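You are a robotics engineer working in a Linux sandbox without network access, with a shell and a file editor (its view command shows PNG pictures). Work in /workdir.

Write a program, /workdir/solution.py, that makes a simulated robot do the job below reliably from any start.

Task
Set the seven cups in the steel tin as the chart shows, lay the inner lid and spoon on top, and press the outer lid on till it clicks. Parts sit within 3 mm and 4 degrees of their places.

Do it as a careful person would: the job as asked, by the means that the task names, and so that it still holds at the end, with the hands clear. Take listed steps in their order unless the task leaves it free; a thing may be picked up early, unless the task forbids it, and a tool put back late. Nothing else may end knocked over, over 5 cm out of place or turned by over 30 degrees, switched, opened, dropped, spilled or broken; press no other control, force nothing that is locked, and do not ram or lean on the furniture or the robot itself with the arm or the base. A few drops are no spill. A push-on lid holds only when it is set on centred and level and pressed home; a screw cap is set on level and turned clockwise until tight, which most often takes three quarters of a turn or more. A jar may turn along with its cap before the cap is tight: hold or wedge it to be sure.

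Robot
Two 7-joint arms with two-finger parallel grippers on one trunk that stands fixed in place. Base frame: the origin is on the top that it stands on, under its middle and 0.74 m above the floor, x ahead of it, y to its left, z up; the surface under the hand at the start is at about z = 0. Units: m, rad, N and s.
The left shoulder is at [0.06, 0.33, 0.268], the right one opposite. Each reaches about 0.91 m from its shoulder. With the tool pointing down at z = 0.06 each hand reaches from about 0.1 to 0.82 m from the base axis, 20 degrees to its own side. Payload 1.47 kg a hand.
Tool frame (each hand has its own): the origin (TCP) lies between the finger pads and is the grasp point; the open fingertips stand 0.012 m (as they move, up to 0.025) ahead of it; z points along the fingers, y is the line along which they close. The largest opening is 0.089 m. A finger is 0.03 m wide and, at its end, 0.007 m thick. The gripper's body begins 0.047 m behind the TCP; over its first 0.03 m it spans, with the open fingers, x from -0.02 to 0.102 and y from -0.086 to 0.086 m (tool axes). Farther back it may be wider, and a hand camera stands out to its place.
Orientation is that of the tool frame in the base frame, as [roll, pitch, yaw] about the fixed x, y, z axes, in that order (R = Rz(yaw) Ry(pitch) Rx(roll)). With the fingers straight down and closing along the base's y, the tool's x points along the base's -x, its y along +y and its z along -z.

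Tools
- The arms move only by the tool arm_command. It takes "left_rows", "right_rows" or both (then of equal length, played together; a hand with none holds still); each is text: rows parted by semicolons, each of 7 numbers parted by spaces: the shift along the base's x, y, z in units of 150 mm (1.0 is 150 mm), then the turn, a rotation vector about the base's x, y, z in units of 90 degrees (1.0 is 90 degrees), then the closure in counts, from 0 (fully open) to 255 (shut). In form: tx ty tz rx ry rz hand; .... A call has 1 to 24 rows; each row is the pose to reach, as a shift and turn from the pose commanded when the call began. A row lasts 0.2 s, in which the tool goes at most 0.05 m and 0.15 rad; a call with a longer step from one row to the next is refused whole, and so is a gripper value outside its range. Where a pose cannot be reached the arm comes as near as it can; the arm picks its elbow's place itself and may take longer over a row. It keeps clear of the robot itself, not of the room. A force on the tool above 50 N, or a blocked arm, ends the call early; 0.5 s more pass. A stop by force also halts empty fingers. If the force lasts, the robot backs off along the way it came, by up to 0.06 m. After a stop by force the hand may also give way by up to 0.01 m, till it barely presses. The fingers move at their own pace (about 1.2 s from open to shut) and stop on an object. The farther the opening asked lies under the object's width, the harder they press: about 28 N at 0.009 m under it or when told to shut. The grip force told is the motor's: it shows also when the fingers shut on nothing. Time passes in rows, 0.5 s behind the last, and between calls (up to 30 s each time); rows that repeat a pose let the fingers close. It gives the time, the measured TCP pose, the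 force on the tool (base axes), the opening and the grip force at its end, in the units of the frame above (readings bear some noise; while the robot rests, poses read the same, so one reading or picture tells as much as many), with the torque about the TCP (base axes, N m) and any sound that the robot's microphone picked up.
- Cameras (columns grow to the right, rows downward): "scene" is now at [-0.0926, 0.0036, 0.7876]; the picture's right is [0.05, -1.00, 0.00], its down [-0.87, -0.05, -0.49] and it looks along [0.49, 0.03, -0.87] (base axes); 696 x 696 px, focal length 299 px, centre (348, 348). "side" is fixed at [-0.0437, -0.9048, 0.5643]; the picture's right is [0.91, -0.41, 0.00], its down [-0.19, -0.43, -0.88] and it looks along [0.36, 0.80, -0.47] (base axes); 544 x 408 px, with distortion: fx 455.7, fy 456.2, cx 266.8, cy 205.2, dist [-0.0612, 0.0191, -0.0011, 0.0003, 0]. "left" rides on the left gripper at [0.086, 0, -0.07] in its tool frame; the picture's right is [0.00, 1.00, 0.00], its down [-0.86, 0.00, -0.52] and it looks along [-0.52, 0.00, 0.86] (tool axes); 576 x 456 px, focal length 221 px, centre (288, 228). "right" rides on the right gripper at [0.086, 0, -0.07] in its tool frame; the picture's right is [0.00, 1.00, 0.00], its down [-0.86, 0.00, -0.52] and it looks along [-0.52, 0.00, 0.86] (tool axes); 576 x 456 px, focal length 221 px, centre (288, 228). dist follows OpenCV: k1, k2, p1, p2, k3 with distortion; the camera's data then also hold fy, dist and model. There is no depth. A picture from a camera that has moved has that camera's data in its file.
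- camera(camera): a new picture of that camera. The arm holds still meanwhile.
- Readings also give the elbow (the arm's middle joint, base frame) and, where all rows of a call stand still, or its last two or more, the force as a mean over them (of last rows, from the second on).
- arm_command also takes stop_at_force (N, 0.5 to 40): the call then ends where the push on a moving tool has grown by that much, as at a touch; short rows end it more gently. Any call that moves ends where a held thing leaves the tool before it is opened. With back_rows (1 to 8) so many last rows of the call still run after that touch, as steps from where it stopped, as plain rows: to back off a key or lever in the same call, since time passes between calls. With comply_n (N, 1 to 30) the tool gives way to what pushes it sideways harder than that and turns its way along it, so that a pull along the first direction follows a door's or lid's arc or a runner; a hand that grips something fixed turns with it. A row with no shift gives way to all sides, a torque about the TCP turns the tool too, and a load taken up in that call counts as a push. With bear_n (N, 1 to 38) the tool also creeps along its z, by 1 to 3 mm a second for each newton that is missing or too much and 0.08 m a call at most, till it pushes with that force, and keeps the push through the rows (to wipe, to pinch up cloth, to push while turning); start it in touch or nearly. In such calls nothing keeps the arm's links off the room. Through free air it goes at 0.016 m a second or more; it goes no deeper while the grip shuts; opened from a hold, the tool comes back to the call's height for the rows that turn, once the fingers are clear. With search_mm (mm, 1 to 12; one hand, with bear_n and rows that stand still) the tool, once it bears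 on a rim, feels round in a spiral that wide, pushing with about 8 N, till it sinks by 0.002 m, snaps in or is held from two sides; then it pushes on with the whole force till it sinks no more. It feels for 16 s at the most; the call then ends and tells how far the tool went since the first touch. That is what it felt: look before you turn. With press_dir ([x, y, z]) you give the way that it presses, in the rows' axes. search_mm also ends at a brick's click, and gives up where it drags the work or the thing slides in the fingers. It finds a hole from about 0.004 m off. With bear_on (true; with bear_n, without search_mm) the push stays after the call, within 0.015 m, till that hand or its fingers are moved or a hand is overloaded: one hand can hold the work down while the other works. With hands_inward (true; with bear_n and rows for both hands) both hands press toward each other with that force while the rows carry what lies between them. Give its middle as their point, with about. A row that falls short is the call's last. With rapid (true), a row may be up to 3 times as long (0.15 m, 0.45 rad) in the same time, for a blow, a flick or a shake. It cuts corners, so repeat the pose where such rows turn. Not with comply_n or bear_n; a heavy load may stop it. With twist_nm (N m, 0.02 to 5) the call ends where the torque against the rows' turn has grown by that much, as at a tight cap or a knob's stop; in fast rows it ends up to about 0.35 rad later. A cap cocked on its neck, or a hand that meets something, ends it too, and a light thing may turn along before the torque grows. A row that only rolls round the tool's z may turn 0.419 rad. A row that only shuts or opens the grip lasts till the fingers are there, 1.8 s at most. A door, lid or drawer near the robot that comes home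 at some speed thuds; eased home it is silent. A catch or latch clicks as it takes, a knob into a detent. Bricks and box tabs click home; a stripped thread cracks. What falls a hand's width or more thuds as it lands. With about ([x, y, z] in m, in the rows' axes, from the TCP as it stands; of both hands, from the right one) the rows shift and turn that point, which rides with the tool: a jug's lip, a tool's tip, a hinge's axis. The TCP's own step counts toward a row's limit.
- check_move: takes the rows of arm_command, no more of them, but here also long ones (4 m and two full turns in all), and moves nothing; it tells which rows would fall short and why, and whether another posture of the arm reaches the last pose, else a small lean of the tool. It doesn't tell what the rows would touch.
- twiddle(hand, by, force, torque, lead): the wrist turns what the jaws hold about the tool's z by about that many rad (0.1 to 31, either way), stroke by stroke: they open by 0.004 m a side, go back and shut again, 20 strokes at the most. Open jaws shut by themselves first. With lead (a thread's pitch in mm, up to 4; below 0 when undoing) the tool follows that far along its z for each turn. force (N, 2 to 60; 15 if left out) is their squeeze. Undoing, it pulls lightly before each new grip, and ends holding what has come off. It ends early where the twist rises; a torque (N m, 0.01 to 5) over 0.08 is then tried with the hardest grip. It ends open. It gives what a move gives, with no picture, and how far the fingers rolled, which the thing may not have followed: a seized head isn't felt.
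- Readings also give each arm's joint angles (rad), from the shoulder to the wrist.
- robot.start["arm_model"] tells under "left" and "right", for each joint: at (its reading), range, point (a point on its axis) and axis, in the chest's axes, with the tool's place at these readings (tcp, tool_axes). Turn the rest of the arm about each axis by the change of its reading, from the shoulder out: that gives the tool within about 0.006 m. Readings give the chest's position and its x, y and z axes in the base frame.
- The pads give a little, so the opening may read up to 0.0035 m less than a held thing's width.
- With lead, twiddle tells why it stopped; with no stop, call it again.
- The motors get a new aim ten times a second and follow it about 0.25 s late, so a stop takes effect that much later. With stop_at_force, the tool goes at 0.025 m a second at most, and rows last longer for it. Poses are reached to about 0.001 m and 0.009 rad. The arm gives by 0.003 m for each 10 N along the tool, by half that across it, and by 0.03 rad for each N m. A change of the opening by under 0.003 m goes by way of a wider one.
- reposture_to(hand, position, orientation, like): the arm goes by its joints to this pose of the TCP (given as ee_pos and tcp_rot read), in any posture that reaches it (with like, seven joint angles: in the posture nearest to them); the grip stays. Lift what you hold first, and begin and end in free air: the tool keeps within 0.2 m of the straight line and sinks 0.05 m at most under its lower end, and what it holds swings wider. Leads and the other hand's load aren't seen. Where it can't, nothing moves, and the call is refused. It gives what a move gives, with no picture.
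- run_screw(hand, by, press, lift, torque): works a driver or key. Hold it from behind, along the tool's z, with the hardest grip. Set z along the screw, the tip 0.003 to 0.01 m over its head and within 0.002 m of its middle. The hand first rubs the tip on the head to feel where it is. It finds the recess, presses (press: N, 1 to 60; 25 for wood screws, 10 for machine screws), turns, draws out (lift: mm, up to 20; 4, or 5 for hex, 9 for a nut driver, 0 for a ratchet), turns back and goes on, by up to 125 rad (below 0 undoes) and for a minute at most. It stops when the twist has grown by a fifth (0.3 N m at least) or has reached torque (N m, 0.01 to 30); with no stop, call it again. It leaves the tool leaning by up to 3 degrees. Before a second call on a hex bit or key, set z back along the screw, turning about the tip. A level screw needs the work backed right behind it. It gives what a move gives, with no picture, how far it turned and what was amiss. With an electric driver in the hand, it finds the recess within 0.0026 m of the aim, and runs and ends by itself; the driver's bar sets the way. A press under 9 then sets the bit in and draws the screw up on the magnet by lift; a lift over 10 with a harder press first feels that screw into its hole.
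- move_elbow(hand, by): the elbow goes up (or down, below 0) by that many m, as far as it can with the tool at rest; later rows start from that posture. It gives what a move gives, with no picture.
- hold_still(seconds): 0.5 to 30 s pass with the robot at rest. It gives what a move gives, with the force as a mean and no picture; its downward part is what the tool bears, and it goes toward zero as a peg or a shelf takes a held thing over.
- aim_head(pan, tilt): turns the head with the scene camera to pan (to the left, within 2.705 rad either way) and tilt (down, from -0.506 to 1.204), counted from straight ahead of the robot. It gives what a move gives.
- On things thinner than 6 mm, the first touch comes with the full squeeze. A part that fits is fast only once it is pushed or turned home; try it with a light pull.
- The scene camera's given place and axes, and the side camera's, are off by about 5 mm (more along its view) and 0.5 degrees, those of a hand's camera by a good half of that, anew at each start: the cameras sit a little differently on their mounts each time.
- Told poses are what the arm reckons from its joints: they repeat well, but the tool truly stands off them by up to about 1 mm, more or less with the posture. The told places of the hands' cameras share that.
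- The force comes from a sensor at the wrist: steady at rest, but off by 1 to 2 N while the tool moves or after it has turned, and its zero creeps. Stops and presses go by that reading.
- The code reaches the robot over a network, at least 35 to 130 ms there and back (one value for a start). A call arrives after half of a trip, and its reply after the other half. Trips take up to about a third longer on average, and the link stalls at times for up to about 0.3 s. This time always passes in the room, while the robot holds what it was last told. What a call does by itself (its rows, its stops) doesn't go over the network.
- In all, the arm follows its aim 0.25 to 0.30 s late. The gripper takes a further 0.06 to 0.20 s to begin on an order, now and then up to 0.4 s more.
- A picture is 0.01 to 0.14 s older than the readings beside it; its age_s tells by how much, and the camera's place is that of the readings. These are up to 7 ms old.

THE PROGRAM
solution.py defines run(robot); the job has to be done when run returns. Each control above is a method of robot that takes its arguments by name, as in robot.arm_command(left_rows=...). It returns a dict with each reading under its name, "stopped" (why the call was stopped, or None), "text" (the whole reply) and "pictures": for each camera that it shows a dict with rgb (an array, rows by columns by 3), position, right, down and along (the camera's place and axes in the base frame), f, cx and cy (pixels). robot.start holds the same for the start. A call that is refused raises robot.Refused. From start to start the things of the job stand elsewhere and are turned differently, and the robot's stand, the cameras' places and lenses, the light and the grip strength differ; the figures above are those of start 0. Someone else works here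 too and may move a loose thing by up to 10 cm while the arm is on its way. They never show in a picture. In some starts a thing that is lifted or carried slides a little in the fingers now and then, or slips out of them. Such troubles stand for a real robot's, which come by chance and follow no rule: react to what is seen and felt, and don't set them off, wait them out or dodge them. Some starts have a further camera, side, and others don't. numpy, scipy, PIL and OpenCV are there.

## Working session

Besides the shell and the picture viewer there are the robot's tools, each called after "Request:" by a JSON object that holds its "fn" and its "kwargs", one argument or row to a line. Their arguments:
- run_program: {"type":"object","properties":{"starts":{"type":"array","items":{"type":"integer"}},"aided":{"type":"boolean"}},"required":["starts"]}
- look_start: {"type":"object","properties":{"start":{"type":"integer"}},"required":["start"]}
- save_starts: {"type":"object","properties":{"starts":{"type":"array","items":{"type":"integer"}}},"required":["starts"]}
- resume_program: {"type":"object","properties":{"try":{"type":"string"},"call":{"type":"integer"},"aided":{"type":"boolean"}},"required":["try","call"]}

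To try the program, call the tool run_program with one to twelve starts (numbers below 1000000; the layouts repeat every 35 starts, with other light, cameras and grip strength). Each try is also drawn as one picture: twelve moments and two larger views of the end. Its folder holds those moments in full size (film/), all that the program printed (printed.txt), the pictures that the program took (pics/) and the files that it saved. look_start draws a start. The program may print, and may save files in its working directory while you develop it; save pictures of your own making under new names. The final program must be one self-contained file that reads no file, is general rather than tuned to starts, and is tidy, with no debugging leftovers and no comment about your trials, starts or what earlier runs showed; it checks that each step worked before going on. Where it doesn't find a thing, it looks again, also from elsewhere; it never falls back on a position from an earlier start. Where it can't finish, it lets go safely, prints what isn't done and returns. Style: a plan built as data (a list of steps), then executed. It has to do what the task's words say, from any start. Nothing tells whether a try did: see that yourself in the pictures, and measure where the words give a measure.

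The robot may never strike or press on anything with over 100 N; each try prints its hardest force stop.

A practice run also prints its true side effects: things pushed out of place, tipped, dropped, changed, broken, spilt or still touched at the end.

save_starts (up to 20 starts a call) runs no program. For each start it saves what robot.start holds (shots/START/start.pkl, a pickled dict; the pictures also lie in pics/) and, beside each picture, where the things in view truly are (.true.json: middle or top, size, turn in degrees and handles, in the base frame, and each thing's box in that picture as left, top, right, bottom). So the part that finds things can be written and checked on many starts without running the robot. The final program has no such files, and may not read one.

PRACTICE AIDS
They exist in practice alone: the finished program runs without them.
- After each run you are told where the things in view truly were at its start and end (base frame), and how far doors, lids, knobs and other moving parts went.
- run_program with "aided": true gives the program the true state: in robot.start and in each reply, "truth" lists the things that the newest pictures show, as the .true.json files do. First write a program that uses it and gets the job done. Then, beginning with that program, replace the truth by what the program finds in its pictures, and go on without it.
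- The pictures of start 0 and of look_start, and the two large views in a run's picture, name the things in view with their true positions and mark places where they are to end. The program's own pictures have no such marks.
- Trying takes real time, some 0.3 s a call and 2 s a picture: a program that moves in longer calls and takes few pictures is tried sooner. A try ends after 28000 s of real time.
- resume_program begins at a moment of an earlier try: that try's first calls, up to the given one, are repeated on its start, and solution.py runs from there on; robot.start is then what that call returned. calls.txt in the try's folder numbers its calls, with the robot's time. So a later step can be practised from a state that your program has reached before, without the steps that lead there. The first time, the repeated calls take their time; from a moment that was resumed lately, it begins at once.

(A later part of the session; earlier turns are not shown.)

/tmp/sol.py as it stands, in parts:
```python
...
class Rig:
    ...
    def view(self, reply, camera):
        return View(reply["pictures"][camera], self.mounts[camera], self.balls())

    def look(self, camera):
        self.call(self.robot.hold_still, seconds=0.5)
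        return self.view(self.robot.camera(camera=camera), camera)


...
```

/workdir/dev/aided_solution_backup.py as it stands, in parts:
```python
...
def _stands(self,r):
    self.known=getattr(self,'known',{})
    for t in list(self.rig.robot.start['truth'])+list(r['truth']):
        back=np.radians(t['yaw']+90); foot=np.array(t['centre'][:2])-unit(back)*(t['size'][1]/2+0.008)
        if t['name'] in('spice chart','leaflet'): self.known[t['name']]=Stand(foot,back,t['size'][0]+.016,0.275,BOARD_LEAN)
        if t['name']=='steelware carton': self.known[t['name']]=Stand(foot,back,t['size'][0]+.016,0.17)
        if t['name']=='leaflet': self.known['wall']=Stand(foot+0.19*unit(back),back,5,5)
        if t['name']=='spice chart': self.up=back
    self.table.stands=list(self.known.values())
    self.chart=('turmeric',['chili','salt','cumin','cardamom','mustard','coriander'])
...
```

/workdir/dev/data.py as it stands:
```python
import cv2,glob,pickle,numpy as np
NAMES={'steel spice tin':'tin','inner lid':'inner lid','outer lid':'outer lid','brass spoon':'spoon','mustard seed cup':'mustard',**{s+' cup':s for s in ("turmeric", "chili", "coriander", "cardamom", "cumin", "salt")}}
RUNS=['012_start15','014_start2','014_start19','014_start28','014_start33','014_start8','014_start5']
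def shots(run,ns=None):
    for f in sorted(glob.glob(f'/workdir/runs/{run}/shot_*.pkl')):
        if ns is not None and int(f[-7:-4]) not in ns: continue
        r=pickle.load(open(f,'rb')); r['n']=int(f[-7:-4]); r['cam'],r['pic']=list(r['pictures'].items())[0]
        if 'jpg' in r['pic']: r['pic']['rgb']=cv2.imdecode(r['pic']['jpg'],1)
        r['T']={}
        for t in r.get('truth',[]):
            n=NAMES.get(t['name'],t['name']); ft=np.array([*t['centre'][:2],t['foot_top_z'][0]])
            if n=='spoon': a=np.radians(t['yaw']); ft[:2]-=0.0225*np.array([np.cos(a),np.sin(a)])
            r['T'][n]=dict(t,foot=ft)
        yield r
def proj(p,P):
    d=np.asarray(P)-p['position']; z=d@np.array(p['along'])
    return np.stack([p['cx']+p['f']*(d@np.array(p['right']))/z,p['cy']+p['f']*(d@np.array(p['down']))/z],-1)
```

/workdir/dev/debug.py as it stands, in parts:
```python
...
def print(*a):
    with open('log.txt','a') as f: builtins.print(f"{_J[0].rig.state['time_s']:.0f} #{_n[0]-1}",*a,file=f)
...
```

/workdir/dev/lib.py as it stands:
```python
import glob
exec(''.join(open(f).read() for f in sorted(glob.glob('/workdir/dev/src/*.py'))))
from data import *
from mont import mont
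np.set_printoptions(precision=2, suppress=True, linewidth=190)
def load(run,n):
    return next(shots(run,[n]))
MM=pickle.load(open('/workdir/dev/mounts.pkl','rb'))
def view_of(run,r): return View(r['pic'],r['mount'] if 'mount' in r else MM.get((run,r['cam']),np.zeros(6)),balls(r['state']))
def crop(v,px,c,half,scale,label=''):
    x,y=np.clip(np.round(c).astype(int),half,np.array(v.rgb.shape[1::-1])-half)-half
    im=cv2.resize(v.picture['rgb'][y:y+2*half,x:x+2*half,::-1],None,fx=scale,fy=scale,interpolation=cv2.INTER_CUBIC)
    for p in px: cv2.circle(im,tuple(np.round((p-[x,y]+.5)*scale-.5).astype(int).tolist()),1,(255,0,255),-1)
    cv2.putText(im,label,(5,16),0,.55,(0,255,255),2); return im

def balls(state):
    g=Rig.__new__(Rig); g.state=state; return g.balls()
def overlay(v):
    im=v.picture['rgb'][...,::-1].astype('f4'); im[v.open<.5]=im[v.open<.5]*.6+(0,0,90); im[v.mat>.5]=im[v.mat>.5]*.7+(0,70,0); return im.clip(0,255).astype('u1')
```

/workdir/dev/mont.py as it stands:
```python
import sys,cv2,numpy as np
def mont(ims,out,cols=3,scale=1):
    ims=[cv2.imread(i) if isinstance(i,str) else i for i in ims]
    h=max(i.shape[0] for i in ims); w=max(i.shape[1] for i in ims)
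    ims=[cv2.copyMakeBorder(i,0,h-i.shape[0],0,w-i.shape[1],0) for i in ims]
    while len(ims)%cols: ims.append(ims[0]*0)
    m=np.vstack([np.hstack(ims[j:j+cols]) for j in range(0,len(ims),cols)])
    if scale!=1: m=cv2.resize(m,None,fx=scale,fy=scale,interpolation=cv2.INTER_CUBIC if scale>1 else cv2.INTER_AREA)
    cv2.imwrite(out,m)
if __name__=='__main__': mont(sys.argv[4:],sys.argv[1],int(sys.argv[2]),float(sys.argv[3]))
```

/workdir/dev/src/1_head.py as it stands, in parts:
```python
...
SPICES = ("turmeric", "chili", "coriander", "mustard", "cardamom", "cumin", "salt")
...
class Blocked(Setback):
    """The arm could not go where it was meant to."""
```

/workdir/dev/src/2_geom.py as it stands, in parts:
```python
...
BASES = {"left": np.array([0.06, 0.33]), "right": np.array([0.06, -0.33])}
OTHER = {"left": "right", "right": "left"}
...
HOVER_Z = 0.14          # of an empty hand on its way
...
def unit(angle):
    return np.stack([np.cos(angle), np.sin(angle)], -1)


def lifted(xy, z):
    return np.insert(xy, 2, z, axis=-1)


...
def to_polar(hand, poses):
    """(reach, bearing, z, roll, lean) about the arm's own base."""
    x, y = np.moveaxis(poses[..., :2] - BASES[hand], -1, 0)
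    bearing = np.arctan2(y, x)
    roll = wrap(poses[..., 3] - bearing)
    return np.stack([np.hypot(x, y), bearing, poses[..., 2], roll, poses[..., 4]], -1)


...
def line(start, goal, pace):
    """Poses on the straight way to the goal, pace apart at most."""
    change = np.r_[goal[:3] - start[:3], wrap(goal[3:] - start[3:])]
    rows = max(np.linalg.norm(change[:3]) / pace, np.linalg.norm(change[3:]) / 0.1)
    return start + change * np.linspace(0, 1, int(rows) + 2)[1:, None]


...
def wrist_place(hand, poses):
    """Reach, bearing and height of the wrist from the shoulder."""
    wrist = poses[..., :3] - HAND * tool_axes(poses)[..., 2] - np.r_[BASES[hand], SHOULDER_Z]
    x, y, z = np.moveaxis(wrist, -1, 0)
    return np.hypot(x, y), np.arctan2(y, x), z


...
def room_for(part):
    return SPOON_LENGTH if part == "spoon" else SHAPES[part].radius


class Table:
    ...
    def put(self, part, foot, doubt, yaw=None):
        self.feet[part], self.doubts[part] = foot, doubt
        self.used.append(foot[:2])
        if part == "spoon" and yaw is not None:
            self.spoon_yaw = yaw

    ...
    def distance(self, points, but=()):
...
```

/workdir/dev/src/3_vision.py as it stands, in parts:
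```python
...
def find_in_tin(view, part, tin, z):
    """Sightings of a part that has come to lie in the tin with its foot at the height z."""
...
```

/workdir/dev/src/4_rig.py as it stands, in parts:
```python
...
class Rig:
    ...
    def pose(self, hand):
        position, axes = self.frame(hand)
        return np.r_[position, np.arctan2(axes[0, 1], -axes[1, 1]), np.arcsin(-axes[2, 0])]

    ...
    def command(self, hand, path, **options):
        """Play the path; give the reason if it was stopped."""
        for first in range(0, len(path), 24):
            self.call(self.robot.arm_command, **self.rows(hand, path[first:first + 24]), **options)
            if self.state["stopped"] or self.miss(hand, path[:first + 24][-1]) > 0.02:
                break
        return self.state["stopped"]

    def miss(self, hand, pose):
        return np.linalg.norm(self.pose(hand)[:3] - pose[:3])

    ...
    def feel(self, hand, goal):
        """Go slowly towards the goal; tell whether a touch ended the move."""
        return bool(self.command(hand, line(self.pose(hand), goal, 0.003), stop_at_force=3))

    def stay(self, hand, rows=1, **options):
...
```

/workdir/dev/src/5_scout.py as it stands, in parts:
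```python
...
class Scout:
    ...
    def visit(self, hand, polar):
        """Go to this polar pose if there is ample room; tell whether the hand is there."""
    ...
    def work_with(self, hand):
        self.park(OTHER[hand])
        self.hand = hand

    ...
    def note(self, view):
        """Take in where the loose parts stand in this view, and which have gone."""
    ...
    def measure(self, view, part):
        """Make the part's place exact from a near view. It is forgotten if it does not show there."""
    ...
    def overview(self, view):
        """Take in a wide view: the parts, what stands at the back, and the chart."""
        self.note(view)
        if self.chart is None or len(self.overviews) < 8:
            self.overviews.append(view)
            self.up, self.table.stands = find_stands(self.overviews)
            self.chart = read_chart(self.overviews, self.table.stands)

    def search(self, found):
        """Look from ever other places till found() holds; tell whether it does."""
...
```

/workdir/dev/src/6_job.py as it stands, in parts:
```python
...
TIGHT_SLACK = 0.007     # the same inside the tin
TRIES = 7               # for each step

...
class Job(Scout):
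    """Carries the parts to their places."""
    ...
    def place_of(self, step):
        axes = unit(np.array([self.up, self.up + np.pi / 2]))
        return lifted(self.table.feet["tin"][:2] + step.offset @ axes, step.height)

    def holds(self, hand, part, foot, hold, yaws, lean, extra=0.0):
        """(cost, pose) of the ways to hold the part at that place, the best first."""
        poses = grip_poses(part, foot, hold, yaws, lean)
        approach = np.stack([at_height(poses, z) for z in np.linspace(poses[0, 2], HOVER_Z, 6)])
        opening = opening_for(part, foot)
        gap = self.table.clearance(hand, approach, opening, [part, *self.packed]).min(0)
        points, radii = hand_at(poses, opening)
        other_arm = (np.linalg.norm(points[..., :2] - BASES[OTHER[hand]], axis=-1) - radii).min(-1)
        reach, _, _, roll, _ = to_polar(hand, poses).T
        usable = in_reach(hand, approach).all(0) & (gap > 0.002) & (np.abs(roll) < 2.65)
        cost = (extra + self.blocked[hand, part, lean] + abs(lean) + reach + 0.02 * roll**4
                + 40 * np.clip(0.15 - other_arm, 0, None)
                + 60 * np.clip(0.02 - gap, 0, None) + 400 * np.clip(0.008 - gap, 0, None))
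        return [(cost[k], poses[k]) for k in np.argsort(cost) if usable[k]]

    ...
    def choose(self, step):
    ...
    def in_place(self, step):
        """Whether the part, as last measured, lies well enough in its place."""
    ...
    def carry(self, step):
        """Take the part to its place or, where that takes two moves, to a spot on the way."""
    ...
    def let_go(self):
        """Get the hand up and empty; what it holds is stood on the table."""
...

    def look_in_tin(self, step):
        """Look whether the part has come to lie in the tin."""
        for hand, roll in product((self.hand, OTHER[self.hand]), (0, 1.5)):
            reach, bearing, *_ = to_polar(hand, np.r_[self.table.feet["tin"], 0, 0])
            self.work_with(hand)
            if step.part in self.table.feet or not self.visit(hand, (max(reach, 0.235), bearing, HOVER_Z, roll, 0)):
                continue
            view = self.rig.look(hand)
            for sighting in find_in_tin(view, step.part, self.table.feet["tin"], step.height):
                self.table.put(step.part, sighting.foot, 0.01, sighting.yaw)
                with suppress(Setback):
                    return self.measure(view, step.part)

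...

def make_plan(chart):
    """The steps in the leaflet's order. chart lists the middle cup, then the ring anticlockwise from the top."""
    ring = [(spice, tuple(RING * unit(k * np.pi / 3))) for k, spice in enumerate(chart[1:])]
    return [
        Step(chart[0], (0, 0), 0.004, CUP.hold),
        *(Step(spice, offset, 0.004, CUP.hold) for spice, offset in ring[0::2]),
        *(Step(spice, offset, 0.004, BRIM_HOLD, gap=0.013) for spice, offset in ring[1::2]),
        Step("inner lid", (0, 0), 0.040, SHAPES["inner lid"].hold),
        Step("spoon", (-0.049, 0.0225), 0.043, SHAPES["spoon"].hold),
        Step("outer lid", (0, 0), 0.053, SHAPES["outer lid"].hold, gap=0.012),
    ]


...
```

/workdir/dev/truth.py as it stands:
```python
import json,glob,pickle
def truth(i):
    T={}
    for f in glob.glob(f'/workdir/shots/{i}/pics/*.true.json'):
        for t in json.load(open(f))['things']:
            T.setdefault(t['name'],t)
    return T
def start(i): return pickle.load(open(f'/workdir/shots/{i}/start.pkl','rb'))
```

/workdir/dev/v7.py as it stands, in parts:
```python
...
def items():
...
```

View /workdir/runs/026_start149/film.png

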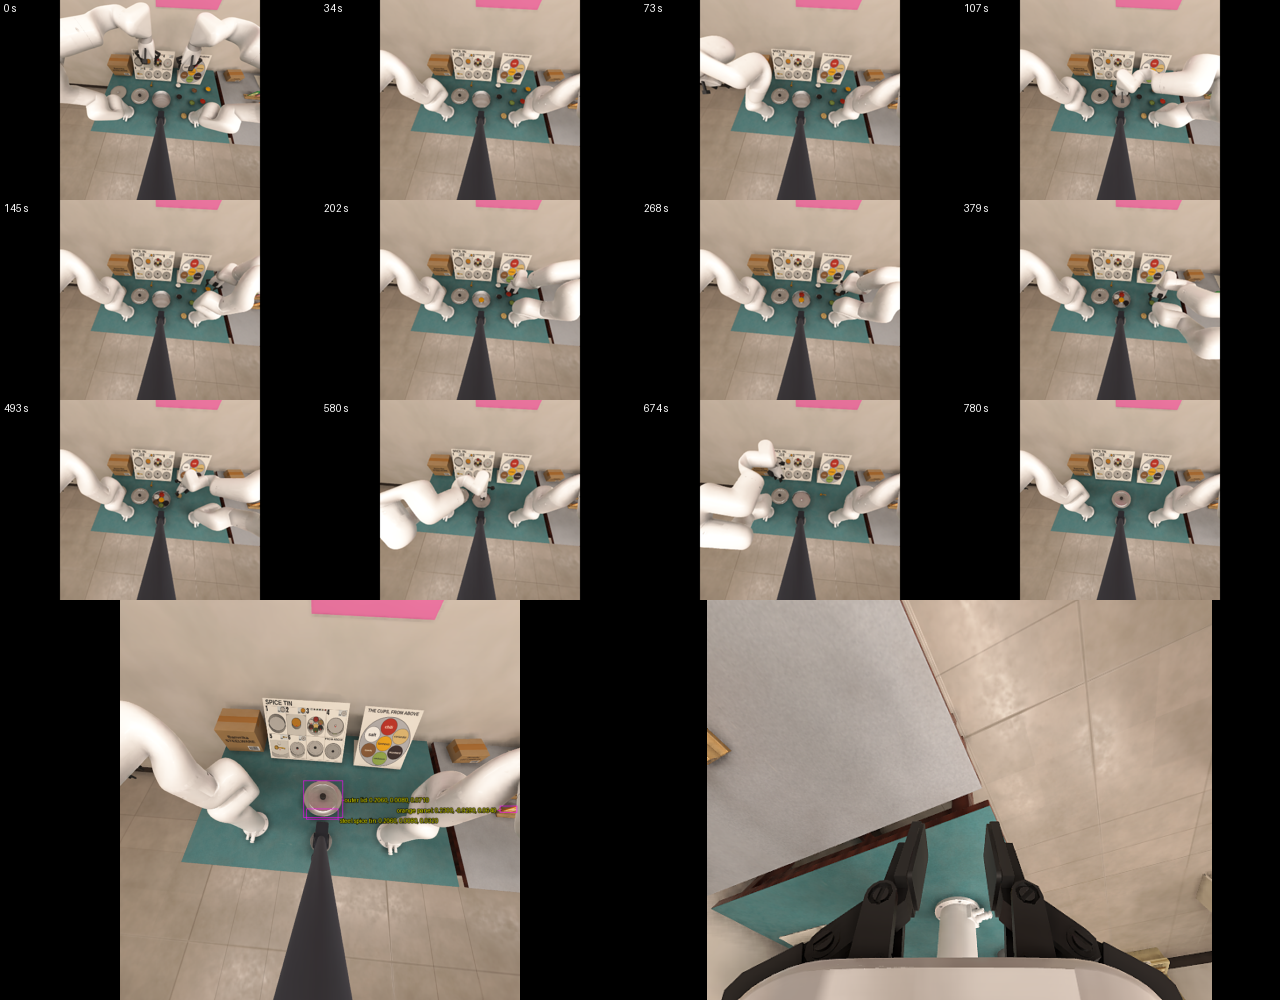

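```bash
cd /workdir/runs; sed -n '/move cumin/,/move mustard/p' 026_start157/log.txt | cut -c1-150; sed -n '/move spoon/,/move outer/p' 026_start157/log.txt | cut -c1-150; echo; sed -n '/move outer/,$p' 026_start147/log.txt | head -12 | cut -c1-150; echo; sed -n '/move salt/,/result salt/p' 026_start151/log.txt | head -12| cut -c1-150; echo;  sed -n '/move mustard/,/result mustard/p' 026_start154/log.txt | cut -c1-150
```

```text
210 #27 move cumin left cost 3.8 lean 0.0 
222 #28   measure cumin share 0.93 err [-1.  -0.7  0. ]
226 #29   measure cumin share 0.97 err [-0.8 -0.7  0. ]
233 #30   held cumin share 1.44 change [-0.3  0.6 -0. ]  err (array([-0.3, -0.8,  0. ]), 0)
240 #31   held cumin share 1.47 change [-0.4 -0.3  0. ]  err (array([-1.2, -1.3,  0.3]), 0)
240 #31   measure tin share 0.75 err [-0.3 -0.1  0. ]
242 #32   held cumin share 1.5 change [0.2 0.5 0. ]  err (array([-1. , -1.1,  1.1]), 0)
242 #32   measure tin share 0.68 err [-0.7 -0.1  0. ]
248 #33   held cumin share 1.43 change [ 0.4 -0.   0. ]  err (array([-1. , -1.3,  0.9]), 0)
248 #33   measure tin share 0.63 err [-1.2 -0.4  0. ]
253 #34   held cumin share 1.41 change [-0.3 -0.3 -0. ]  err (array([-1.8, -1.3,  0.7]), 1)
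253 #34   measure tin share 0.67 err [-1.2 -0.1  0. ]
259 #35   held cumin share 1.45 change [-0.4  0.4 -0. ]  err (array([-1.9, -0.9,  0.3]), 0)
259 #35   measure tin share 0.69 err [-1.4 -0.2  0. ]
262 #35 cumin: the cumin did not go down into its place
271 #35   touch at 7.7 stopped in row 19 (left hand): the force on the to
291 #38 move cumin right cost 5.2 lean 0.0 
305 #39   measure cumin share 1.0 err [0.9 0.3 0. ]
309 #40   measure cumin share 1.0 err [0.7 0.2 0. ]
316 #41   held cumin share 1.48 change [-0.2  0.   0. ]  err (array([0.5, 0. , 0. ]), 0)
325 #42   held cumin share 1.45 change [-0.1 -0.6  0.6]  err (array([ 1.2,  0.4, -0.4]), 0)
325 #42   measure tin share 0.69 err [1.6 0.5 0. ]
327 #43   held cumin share 1.38 change [-1.3 -0.2  0.1]  err (array([ 1.2,  0.7, -0.2]), 1)
327 #43   measure tin share 0.69 err [1.6 0.8 0. ]
332 #44   held cumin share 1.41 change [ 0.6  0.2 -0. ]  err (array([ 0.3,  0.8, -1.1]), 0)
332 #44   measure tin share 0.61 err [1.5 0.6 0. ]
337 #44   touch at -0.7 stopped in row 17 (right hand): the force on the t
342 #45   measure tin share 1.01 err [1.6 0.8 0. ]
342 #45   measure cumin share 0.93 err [ 1.3 -0.3 -0. ]
342 #45 result cumin OFF [ 0.  -2.2] true [ 0.4 -1.2]
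342 #45 result cumin OFF [ 0.  -2.2] true [ 0.4 -1.2]
361 #45 move cumin left cost 6.1 lean 0.0 
370 #46   measure cumin share 0.89 err [ 0.1 -1.2 -0. ]
374 #47   measure cumin share 0.75 err [-0.3 -0.1 -0. ]
380 #48   held cumin share 1.39 change [-0.6  0.5  0. ]  err (array([-0.9,  0.3, -0. ]), 0)
386 #49   held cumin share 1.5 change [ 0.3  0.1 -0. ]  err (array([-0.9, -0.5, -0.2]), 0)
386 #49   measure tin share 0.7 err [0.3 0.3 0. ]
388 #50   held cumin share 1.46 change [-0.  -0.1  0. ]  err (array([-0.6,  0.1,  0.2]), 0)
388 #50   measure tin share 0.72 err [0.4 0.4 0. ]
393 #51   held cumin share 1.41 change [-0.1  0.4 -0. ]  err (array([-0.6,  0.1, -0. ]), 0)
393 #51   measure tin share 0.66 err [0.1 0.3 0. ]
398 #51   touch at -0.2 stopped in row 16 (left hand): the force on the to
403 #52   measure tin share 1.03 err [0.7 0.1 0. ]
403 #52   measure cumin share 0.86 err [-0.1 -1.4 -0. ]
403 #52 result cumin OK [ 0.6 -0.6] true [1.4 0.8]
403 #52 move mustard left cost 3.4 lean 0.0 
594 #83 move spoon left cost 2.0 lean 0.0 
599 #84   measure spoon share 1.0 err [-0.3 -0.9  0. ]
605 #85   measure spoon share 1.0 err [-0.5 -0.2  0. ]
610 #86   held spoon share 1.0 change [-0.5  0.3 -0. ]  err (array([0.3, 0.4, 0. ]), 0)
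618 #87   held spoon share 1.0 change [ 0.4  0.1 -0.7]  err (array([-0.1,  0.2,  1.2]), 0)
618 #87   measure tin share 0.72 err [0.9 0.8 0. ]
622 #88   held spoon share 1.0 change [ 0.1  0.4 -0.2]  err (array([-0.5, -0.2,  1.6]), 0)
622 #88   measure tin share 0.78 err [0.9 1.  0. ]
624 #88   touch at 1.1 stopped in row 3 (left hand): the force on the too
629 #89   measure tin share 0.92 err [0.7 0.2 0. ]
629 #89   measure spoon share 1.0 err [-0.4 -1.2  0. ]
629 #89 result spoon OK [1.1 0.2] true [2.3 1.6]
629 #89 move outer lid left cost 0.7 lean 0.0 

556 #84 move outer lid left cost 0.8 lean 0.0 
560 #85   measure tin share 0.98 err [ 0.2 -0.2  0. ]
564 #86   measure outer lid share 0.73 err [-0.1 -0.6  0. ]
564 #86 outer lid: the outer lid needs another grip where it stands
579 #88 move outer lid right cost 1.4 lean 0.0 
590 #89   measure tin share 1.0 err [ 0.4 -0.2  0. ]
593 #90   measure outer lid share 0.75 err [ 0.1 -0.3  0. ]
597 #91   measure outer lid share 0.74 err [ 0.1 -0.3  0. ]
603 #92   held outer lid share 0.76 change [-0.8  0.2 -0. ]  err (array([ 0.3, -1. ,  0. ]), 0)
610 #93   held outer lid share 0.72 change [0.3 0.1 0. ]  err (array([-0.1, -0.3,  0.2]), 0)
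615 #94   held outer lid share 0.72 change [ 0.2 -0.3 -0. ]  err (array([0.3, 0.3, 0.1]), 0)
618 #94   touch at 1.4 stopped in row 6 (right hand): the force on the to

284 #44 move salt right cost 3.9 lean 0.15 RELAY
290 #45   measure salt share 0.98 err [ 0.2 -0.6  0. ]
290 #45 salt: the salt needs another grip where it stands
293 #47 move salt right cost 3.9 lean 0.15 RELAY
297 #48   measure salt share 1.0 err [ 0.  -0.7  0. ]
297 #48 salt: the salt needs another grip where it stands
301 #50 move salt right cost 3.9 lean 0.15 RELAY
304 #51   measure salt share 0.96 err [ 0.2 -0.7  0. ]
309 #52   measure salt share 0.72 err [ 0.2 -0.5  0. ]
315 #53   held salt share 1.4 change [ 0.2  0.2 -0. ]  err (array([0.2, 0.2, 0. ]), 0)
325 #53   touch at 7.2 stopped in row 19 (right hand): the force on the t
330 #54 move salt right cost 2.4 lean 0.0 

300 #44 move mustard right cost 5.5 lean 0.0 RELAY
306 #45   measure mustard share 0.95 err [0.8 0.7 0. ]
310 #46   measure mustard share 0.94 err [0.7 0.7 0. ]
317 #47   held mustard share 1.5 change [-0.2 -0.5 -0. ]  err (array([-0.1,  0.5,  0. ]), 0)
329 #47   touch at 2.8 stopped in row 20 (right hand): the force on the t
344 #48 move mustard left cost 4.4 lean 0.0 
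356 #49   measure mustard share 1.0 err [0.1 0.  0. ]
361 #50   measure mustard share 1.0 err [0.4 0.5 0. ]
367 #51   held mustard share 1.48 change [ 0.1 -0.1  0. ]  err (array([ 0.3, -0.1,  0. ]), 0)
374 #52   held mustard share 1.46 change [-0.3  0.1 -0. ]  err (array([ 0.2, -0.4,  0.4]), 0)
374 #52   measure tin share 0.99 err [-0.   0.4  0. ]
378 #53   held mustard share 1.46 change [ 0.4 -0.3 -0. ]  err (array([ 0. , -0.6,  0.2]), 1)
378 #53   measure tin share 1.22 err [0.1 0.3 0. ]
384 #53   touch at -2.9 stopped in row 18 (left hand): the force on the to
389 #54   measure tin share 0.97 err [-0.1  0.3  0. ]
389 #54   measure mustard share 0.67 err [-0.9 -0.5 -0. ]
389 #54 result mustard OK [-0.3 -1.1] true [ 0.5 -0.3]
```

```bash
cd /workdir/dev; awk '$2>240 && $2<256' ../runs/026_start157/calls.txt; cat > t.py <<'E'
from lib import *
for r in shots('026_start157',[31,32,33,34,35,49,50,51]):
    s=r['state']; print(r['n'],s['time_s'],s['left_ee_pos'],s['left_tcp_rot'],s['left_joint angles'],s['left_elbow'])
import pickle
st=pickle.load(open('/workdir/shots/0/start.pkl','rb'))
for j in st['arm_model']['left']['joints'] if 'joints' in st['arm_model']['left'] else st['arm_model']['left'].items(): print(j)
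E
./py t.py
```

```text
148 240.1 s hold_still
149 240.2 s camera
150 241.1 s arm_command
151 242.2 s hold_still
152 242.3 s camera
153 243.2 s arm_command
154 246.5 s arm_command
155 247.8 s hold_still
156 247.9 s camera
157 249.2 s arm_command
158 250.3 s arm_command
159 251.1 s arm_command
160 252.2 s arm_command
161 253.3 s hold_still
162 253.4 s camera
163 254.6 s arm_command
164 255.7 s arm_command
31 240.1 [0.2391, 0.1952, 0.1126] [-3.136, -0.002, -1.032] [-1.803, 1.0, 2.344, 2.978, -0.74, 1.117, 0.18] [0.0438, 0.559, 0.4569]
32 242.2 [0.238, 0.193, 0.1124] [3.138, 0.0, -1.04] [-1.791, 0.993, 2.339, 2.974, -0.733, 1.114, 0.175] [0.048, 0.5579, 0.4591]
33 247.8 [0.2386, 0.193, 0.0862] [-3.14, 0.0, -1.033] [-1.354, 1.651, 1.894, 2.934, -1.272, 1.716, 0.555] [0.1722, 0.6061, 0.2608]
34 253.3 [0.236, 0.1956, 0.086] [3.136, 0.004, -1.033] [-1.316, 1.805, 1.878, 2.932, -1.311, 1.864, 0.586] [0.1808, 0.5971, 0.2159]
35 258.7 [0.2371, 0.1949, 0.0866] [-3.141, -0.002, -1.033] [-1.307, 1.826, 1.88, 2.932, -1.321, 1.883, 0.592] [0.1828, 0.595, 0.2099]
49 385.6 [0.2383, 0.1958, 0.1129] [3.142, 0.0, -1.033] [0.234, -0.846, 0.496, 3.007, 0.449, 0.967, -0.723] [-0.13, 0.3489, 0.4968]
50 387.8 [0.2395, 0.1923, 0.1133] [3.142, 0.0, -1.033] [0.234, -0.833, 0.503, 2.998, 0.45, 0.96, -0.716] [-0.1268, 0.3479, 0.499]
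51 392.6 [0.2399, 0.1925, 0.0861] [3.142, 0.0, -1.033] [0.243, -0.731, 0.539, 3.037, 0.487, 0.822, -0.717] [-0.1038, 0.3429, 0.516]
('at', [0.69761, -0.20874, -0.01885, 1.95686, -0.00436, 1.39382, -2.46161])
('range', [[-3.05433, 3.05433], [-2.02458, 2.05949], [-3.05433, 3.05433], [-0.05236, 3.15905], [-3.05433, 3.05433], [-1.65806, 3.10669], [-3.05433, 3.05433]])
('point', [[0.06, 0.33, 0.0], [0.06, 0.33, 0.0], [0.0135, 0.369, 0.2867], [0.0535, 0.3368, 0.2976], [0.3264, 0.1164, 0.3134], [0.3264, 0.1164, 0.3134], [0.3855, 0.0687, 0.2164]])
('axis', [[0.0, 0.0, -1.0], [0.6424, 0.7664, 0.0], [0.1588, -0.1331, -0.9783], [0.6282, 0.778, -0.0039], [-0.7654, 0.6189, 0.1764], [0.6288, 0.7776, 0.0004], [-0.0001, -0.0005, 1.0]])
('slides', [False, False, False, False, False, False, False])
('tcp', [0.3855, 0.0688, 0.0666])
('tool_axes', [[-1.0, 0.0, -0.0001], [0.0, 1.0, 0.0005], [0.0001, 0.0005, -1.0]])
```

```bash
cd /workdir/dev; python3 - <<'E'
p='src/6_job.py'; s=open(p).read()
s=s.replace('''        cost = (extra + self.blocked[hand, part, lean] + abs(lean) + reach + 0.02 * roll**4
                + 40 * np.clip(0.15 - other_arm, 0, None)
''','''        cost = (extra + self.blocked[hand, part, lean] + abs(lean) + reach + 0.02 * roll**4
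                + 40 * np.clip(0.15 - other_arm, 0, None) + 100 * np.clip(0.237 - wrist_place(hand, poses)[0], 0, None)
''')
s=s.replace("TRIES = 7               #","TRIES = 10              #")
open(p,'w').write(s)
p='src/4_rig.py'; s=open(p).read()
s=s.replace('''        return bool(self.command(hand, line(self.pose(hand), goal, 0.003), stop_at_force=3))
''','''        touched = bool(self.command(hand, line(self.pose(hand), goal, 0.003), stop_at_force=3))
        if not touched and self.miss(hand, goal) > 0.005:
            raise Blocked(f"the {hand} hand fell short")
        return touched
''')
open(p,'w').write(s)
E
cat plan_test.py; cat data.py; ls ../shots | wc -l; ls ../shots/0 ../shots/0/pics; cat ../runs/017_start43/log.txt | tail -32 | cut -c1-150
```

```text
from lib import *
from truth import *
import sys,time
NAMES={'steel spice tin':'tin','inner lid':'inner lid','outer lid':'outer lid','brass spoon':'spoon','mustard seed cup':'mustard',**{s+' cup':s for s in SPICES}}
def _foot(t):
    f=np.array([*t['centre'][:2],t['foot_top_z'][0]])
    if t['name']=='brass spoon': f[:2]-=0.0225*unit(np.radians(t['yaw']))
    return f
class R:
    Refused=Exception
for i in map(int,sys.argv[1:]) if sys.argv[1:] else range(35):
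    r=R(); r.start=dict(start(i)); T=truth(i)
    j=Job(r)
    j.overviews=[j.rig.view(r.start,c) for c in BASES]
    j.overview(j.rig.view(r.start,'scene'))
    seen=len(j.table.feet)
    for t in T.values():
        n=NAMES.get(t['name'])
        if n: j.table.put(n,_foot(t),0.001,np.radians(t['yaw']))
    j.work_with=lambda h: setattr(j,'hand',h); j.reachable=lambda h,holds: not j.work_with(h)
    out=f'{i:2d} seen{seen} {"C" if j.chart else "-"} '; t0=time.time()
    for st in make_plan(j.chart or list(SPICES)):
        if st.part not in j.table.feet: out+=f' {st.part}:unknown'; continue
        for k in range(3):
            try: m=j.choose(st); pick,put,spot=m.picks[0][1],m.puts[0][1],m.spot
            except Setback as e: out+=f' {st.part}:FAIL'; break
            g=j.table.clearance(j.hand,pick,SHAPES[st.part].width+SLACK,[st.part])
            out+=f" {st.part[:4]}:{j.hand[0]}"+(f"{pick[4]:+.2f}" if pick[4] else '')+(f'({g*1000:.0f})' if g<.012 else '')+('>' if spot is not None else '')
            if spot is None: j.table.feet[st.part]=j.place_of(st); j.packed.append(st.part); break
            j.table.feet[st.part]=spot
            if st.part=='spoon': j.table.spoon_yaw+=put[3]-pick[3]
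        if st.part=='spoon': j.table.spoon_yaw=j.up-np.pi/2
    print(out,f'{time.time()-t0:.1f}s',flush=True)
import cv2,glob,pickle,numpy as np
NAMES={'steel spice tin':'tin','inner lid':'inner lid','outer lid':'outer lid','brass spoon':'spoon','mustard seed cup':'mustard',**{s+' cup':s for s in ("turmeric", "chili", "coriander", "cardamom", "cumin", "salt")}}
RUNS=['012_start15','014_start2','014_start19','014_start28','014_start33','014_start8','014_start5']
def shots(run,ns=None):
    for f in sorted(glob.glob(f'/workdir/runs/{run}/shot_*.pkl')):
        if ns is not None and int(f[-7:-4]) not in ns: continue
        r=pickle.load(open(f,'rb')); r['n']=int(f[-7:-4]); r['cam'],r['pic']=list(r['pictures'].items())[0]
        if 'jpg' in r['pic']: r['pic']['rgb']=cv2.imdecode(r['pic']['jpg'],1)
        r['T']={}
        for t in r.get('truth',[]):
            n=NAMES.get(t['name'],t['name']); ft=np.array([*t['centre'][:2],t['foot_top_z'][0]])
            if n=='spoon': a=np.radians(t['yaw']); ft[:2]-=0.0225*np.array([np.cos(a),np.sin(a)])
            r['T'][n]=dict(t,foot=ft)
        yield r
def proj(p,P):
    d=np.asarray(P)-p['position']; z=d@np.array(p['along'])
    return np.stack([p['cx']+p['f']*(d@np.array(p['right']))/z,p['cy']+p['f']*(d@np.array(p['down']))/z],-1)
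75
../shots/0:
pics
start.pkl

../shots/0/pics:
000_left.json
000_left.png
000_left.true.json
000_right.json
000_right.png
000_right.true.json
000_scene.json
000_scene.png
000_scene.true.json
000_side.json
000_side.png
000_side.true.json
382 #53   measure salt share 0.84 err [ 0.1  0.9 -0. ]
382 #53 result salt OK [-0.2 -1.7] true [-0.2 -2.3]
393 #53 move cardamom right cost 4.6 lean 0.45 RELAY
403 #54   measure cardamom share 1.0 err [-0.8  0.4  0. ]
408 #55   measure cardamom share 1.18 err [-0.9 -0.1  0. ]
426 #55   touch at 7.2 stopped in row 19 (right hand): the force on the t
431 #56 MOVED cardamom [  77. -213.    0.] [ 301. -300.    0.] 0
431 #56 move cardamom right cost 2.2 lean 0.0 
436 #57   measure cardamom share 0.91 err [-1.  -0.4  0. ]
440 #58   measure cardamom share 0.92 err [-1.  -0.2  0. ]
446 #59   held cardamom share 1.31 change [0.2 0.2 0. ]  err (array([-0.8, -0.2,  0. ]), 0)
453 #60   held cardamom share 1.33 change [ 0.1 -0.1 -3.4] SLID err (array([-1. ,  0.2, -0.6]), 0)
453 #60   measure tin share 0.8 err [-1.5 -0.8  0. ]
458 #61   held cardamom share 1.35 change [-0.4  0.3 -0. ]  err (array([-1.8,  0.1,  0.3]), 1)
458 #61   measure tin share 0.84 err [-1.3 -1.   0. ]
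462 #61   touch at 11.8 stopped in row 12 (right hand): the force on the t
468 #62   measure tin share 1.02 err [-1.1 -0.9  0. ]
468 #62   measure cardamom share 0.7 err [-0.9 -0.1 -0. ]
468 #62 result cardamom OK [0.7 0.3] true [ 0.5 -0.5]
468 #62 move coriander right cost 2.6 lean 0.0 
473 #63   measure coriander share 0.98 err [-0.5  0.7  0. ]
477 #64 MOVED coriander [ 490. -310.    0.] [ 573. -274.    0.] 0
477 #64   measure coriander share 0.0 err None
477 #64 coriander: the coriander does not show where it should
482 #66 coriander: no hand can take the coriander to its place
487 #68 coriander: no hand can take the coriander to its place
492 #70 coriander: no hand can take the coriander to its place
497 #72 coriander: no hand can take the coriander to its place
501 #74 coriander: no hand can take the coriander to its place
506 #76 coriander: no hand can take the coriander to its place
515 #76 Not done: coriander, inner lid, spoon, outer lid
515 #76 real 332
```

```bash
cd /workdir/dev; cat truth.py; cat > mc.py <<'E'
from lib import *
from truth import *
import sys,time,copy
NAMES={'steel spice tin':'tin','inner lid':'inner lid','outer lid':'outer lid','brass spoon':'spoon','mustard seed cup':'mustard',**{s+' cup':s for s in SPICES}}
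def _foot(t):
    f=np.array([*t['centre'][:2],t['foot_top_z'][0]])
    if t['name']=='brass spoon': f[:2]-=0.0225*unit(np.radians(t['yaw']))
    return f
class R:
    Refused=Exception
rng=np.random.default_rng(int(sys.argv[1])); N=0; F=0
for i in range(int(sys.argv[1]),35,2):
    r=R(); r.start=dict(start(i)); T=truth(i)
    j=Job(r)
    j.overviews=[j.rig.view(r.start,c) for c in BASES]
    j.overview(j.rig.view(r.start,'scene'))
    for t in T.values():
        n=NAMES.get(t['name'])
        if n: j.table.put(n,_foot(t),0.001,np.radians(t['yaw']))
    j.work_with=lambda h: setattr(j,'hand',h); j.reachable=lambda h,holds: not j.work_with(h)
    boards=[t for t in T.values() if t['name'] in('leaflet','spice chart','steelware carton')]
    for st in make_plan(['turmeric','chili','salt','cumin','cardamom','mustard','coriander']):
        if st.part not in j.table.feet: continue
        home=j.table.feet[st.part]
        for k in range(4):
            for _ in range(50):
                f=home+lifted(rng.uniform(.04,.1)*unit(rng.uniform(0,7)),0)
                st_=j.table.stands; j.table.stands=[]
                d=j.table.distance(f-[0,0,.05],[st.part]); j.table.stands=st_
                ok=d>room_for(st.part)*(0.6 if st.part=='spoon' else 1)+.008 and f[0]>0.02
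                for b in boards:
                    rel=f[:2]-b['centre'][:2]; sz=b['size']
                    if abs(rel[1])<sz[0]/2+room_for(st.part) and rel[0]>-sz[1]/2-room_for(st.part)-.005: ok=False
                if ok: break
            else: continue
            j.table.feet[st.part]=f; N+=1
            try: m=j.choose(st)
            except Setback as e:
                F+=1; print(i,st.part,(home*1000).round(),(f*1000).round(),'reach',[round(np.linalg.norm(f[:2]-b),2) for b in BASES.values()],'near',round(float(d-room_for(st.part)),3),[(b['name'][:5],b['centre'][:2]) for b in boards if np.linalg.norm(f[:2]-b['centre'][:2])<.3],flush=True)
        j.table.feet[st.part]=j.place_of(st); j.packed.add(st.part)
        if st.part=='spoon': j.table.spoon_yaw=j.up-np.pi/2
print(N,F)
E
(timeout 550 ./py mc.py 0 > mc0.txt 2>&1 &  timeout 550 ./py mc.py 1 > mc1.txt 2>&1; wait); cat mc0.txt mc1.txt
```

```text
import json,glob,pickle
def truth(i):
    T={}
    for f in glob.glob(f'/workdir/shots/{i}/pics/*.true.json'):
        for t in json.load(open(f))['things']:
            T.setdefault(t['name'],t)
    return T
def start(i): return pickle.load(open(f'/workdir/shots/{i}/start.pkl','rb'))
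6 cumin [ 445. -428.    0.] [ 535. -469.    0.] reach [np.float64(0.93), np.float64(0.5)] near 0.155 []
6 cumin [ 445. -428.    0.] [ 532. -434.    0.] reach [np.float64(0.9), np.float64(0.48)] near 0.161 []
14 salt [ 449. -534.    0.] [ 516. -494.    0.] reach [np.float64(0.94), np.float64(0.48)] near 0.058 []
28 chili [ 424. -550.    0.] [ 492. -535.    0.] reach [np.float64(0.97), np.float64(0.48)] near 0.048 []
720 4
31 spoon [433. 297.   0.] [506. 325.   0.] reach [np.float64(0.45), np.float64(0.79)] near 0.156 [('leafl', [0.536, 0.043])]
676 1
```

```bash
cd /workdir/dev; cat > t.py <<'E'
from lib import *
import re
for f in sorted(glob.glob('/workdir/runs/0[12]*/log.txt')):
    run=f.split('/')[-2]
    for l in open(f):
        m=re.match(r'(\d+) #(\d+) (.*?): (stopped in row (\d+).*left the tool|the .* has slipped out)',l)
        if not m: continue
        n=int(m[2]); rs=list(shots(run,[n,n+1,n+2])); p=m[3]
        a=rs[0]; h=a['cam']
        T0=a['T'].get(p); T1=next((r['T'][p] for r in rs[1:] if p in r['T']),None)
        print(run,p,'row',m[5],'dt',int(m[1])-round(a['state']['time_s']),a['where'],'from',T0 and (T0['foot']*1000).round(),'to',T1 and (T1['foot']*1000).round(),T1 and T1['tilt'],'hand',np.round(np.array(rs[1]['state'][h+'_ee_pos'])*1000))
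E
./py t.py
```

```text
017_start43 chili row 5 dt 4 pick from [ 276. -451.    0.] to [ 284. -428.    0.] 0 hand [ 275. -450.  140.]
020_start140 coriander row 5 dt 3 pick from [ 387. -114.    0.] to [ 391. -120.    0.] 0 hand [ 386. -114.  140.]
020_start143 chili row 5 dt 4 pick from [ 300. -349.    0.] to [ 305. -318.    0.] 0 hand [ 301. -350.  140.]
020_start143 mustard row 3 dt 4 pick from [298. -85.   0.] to [302. -86.   0.] 0 hand [298. -62. 140.]
020_start143 mustard row 6 dt 5 pick from [302. -85.   0.] to [300. -38.   0.] 0 hand [263.  75. 140.]
020_start54 turmeric row 5 dt 4 pick from [ 153. -114.    0.] to [ 147. -113.    0.] 0 hand [ 154. -115.  140.]
026_start148 spoon row 11 dt 10 pick from [407. -85.   0.] to [430.  66.   0.] 0 hand [380. 200. 141.]
026_start149 turmeric row 2 dt 4 pick from [ 379. -490.    0.] to [ 379. -490.    0.] 0 hand [ 386. -476.  140.]
026_start149 cardamom row 5 dt 11 pick from [ 204. -303.    0.] to [ 281. -300.    0.] 0 hand [ 305. -298.  140.]
026_start149 cardamom row 5 dt 3 pick from [ 281. -300.    0.] to [ 281. -299.    0.] 0 hand [ 281. -300.  140.]
026_start149 spoon row 2 dt 4 pick from [385. 135.   0.] to [405. 146.   0.] 0 hand [384. 135. 140.]
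026_start154 chili row 11 dt 6 pick from [ 201. -524.    0.] to [ 324. -398.    0.] 0 hand [ 360. -272.  140.]
026_start156 turmeric row 7 dt 11 pick from [ 138. -233.    0.] to [ 300. -292.    0.] 0 hand [ 307. -297.  140.]
026_start156 coriander row 7 dt 4 pick from [ 268. -102.    0.] to [268. -98.   0.] 0 hand [284. -54. 140.]
```

```bash
cd /workdir/dev; python3 - <<'E'
p='src/6_job.py'; s=open(p).read()
old=s[s.index("    def look_in_tin(self, step):"):s.index("def make_plan(chart):")]
new='''    def located(self, step):
        return step.part in self.table.feet and "tin" in self.table.feet

    def look_in_tin(self, step):
        """Look whether the part has come to lie in the tin, and measure both if it has."""
        feet = self.table.feet
        feet.pop(step.part, None)
        for hand, roll in product((self.hand, OTHER[self.hand]), (0, 1.5)):
            self.work_with(hand)
            reach, bearing, *_ = to_polar(hand, np.r_[feet["tin"], 0, 0])
            if not self.visit(hand, (max(reach, 0.24), bearing, HOVER_Z, roll, 0)):
                continue
            view = self.rig.look(hand)
            self.measure(view, "tin")
            for sighting in find_in_tin(view, step.part, feet["tin"], step.height):
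                self.table.put(step.part, sighting.foot, 0.01, sighting.yaw)
                with suppress(Setback):
                    return self.measure(view, step.part)

    def recover(self, step):
        """Empty the hand and look for the part and the tin; tell whether both are found."""
        feet = self.table.feet
        self.let_go()
        self.note(self.rig.look(self.hand))
        self.note(self.rig.look("scene"))
        if self.search(lambda: "tin" in feet) and (step.part not in feet or feet[step.part][2] > 0):
            self.look_in_tin(step)
        return "tin" in feet and self.search(lambda: self.located(step))

    def pack(self, step):
        """Do one step, trying again after setbacks; tell whether the part is in its place."""
        upset = False
        for _ in range(ROUNDS):
            try:
                if (upset or not self.located(step)) and not self.recover(step):
                    return False
                upset = False
                self.table.feet.update((done.part, self.place_of(done)) for done in self.done)
                if step.part != "outer lid" and self.in_place(step):
                    self.packed.add(step.part)
                else:
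                    self.carry(step)
            except Setback as setback:
                print(f"{step.part}: {setback}")
                upset = True
            if step.part in self.packed:
                self.done.append(step)
                return True
        return False


'''
s=s.replace(old,new)
s=s.replace("TRIES = 10              # for each step","ROUNDS = 12             # of looking and carrying, at most, for each step")
open(p,'w').write(s)
E
cat src/*.py > /tmp/s.py; awk 'length>116{print FILENAME": "FNR": "length}' src/*.py | wc -l; awk 'length>120{print FILENAME": "FNR": "$0}' src/*.py; python3 -m pyflakes /tmp/s.py 2>&1 | head; python3 -m pycodestyle --max-line-length=120 /tmp/s.py 2>&1 | head -5
python3 - <<'E'
import ast,re
s=open('/tmp/s.py').read(); t=ast.parse(s)
names=[n.name for n in ast.walk(t) if isinstance(n,(ast.FunctionDef,ast.ClassDef))]+[a.asname or a.name for n in t.body if isinstance(n,(ast.Import,ast.ImportFrom)) for a in n.names]+[x.id for n in t.body if isinstance(n,ast.Assign) for tt in n.targets for x in ast.walk(tt) if isinstance(x,ast.Name)]
print([n for n in names if len(re.findall(r'\b'+n+r'\b',s))<2])
E
```

```text
13
src/3_vision.py: 138:     return np.percentile(around[..., 2], 85) < 0.3 and np.percentile(knob[..., 0], 15) < np.median(around[..., 0]) - 0.42
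src/3_vision.py: 162:     sightings += [Sighting(cup_spice(view, middle), middle * (1, 1, 0), score) for score, middle in find_discs(view, CUP)]
src/3_vision.py: 228:     left, slope = lifted(unit(stand.back + np.pi / 2), 0), lifted(np.sin(stand.lean) * unit(stand.back), np.cos(stand.lean))
src/3_vision.py: 317:     flat, *outline = (view.sample(slopes, feet[:, None] + lifted(radius * rays, top)) for radius in (0.007, 0.0098, 0.0106))
src/6_job.py: 50:             yaws = [([self.table.spoon_yaw + turn], [self.up - np.pi / 2 + turn], 2 * abs(turn)) for turn in SPOON_TURNS]
src/6_job.py: 73:                 near = (spot for spot in free if max(np.linalg.norm(spot[:2] - BASES[arm]) for arm in (hand, last)) < 0.62)
python3.13: No module named pyflakes
python3.13: No module named pycodestyle
['run']
```

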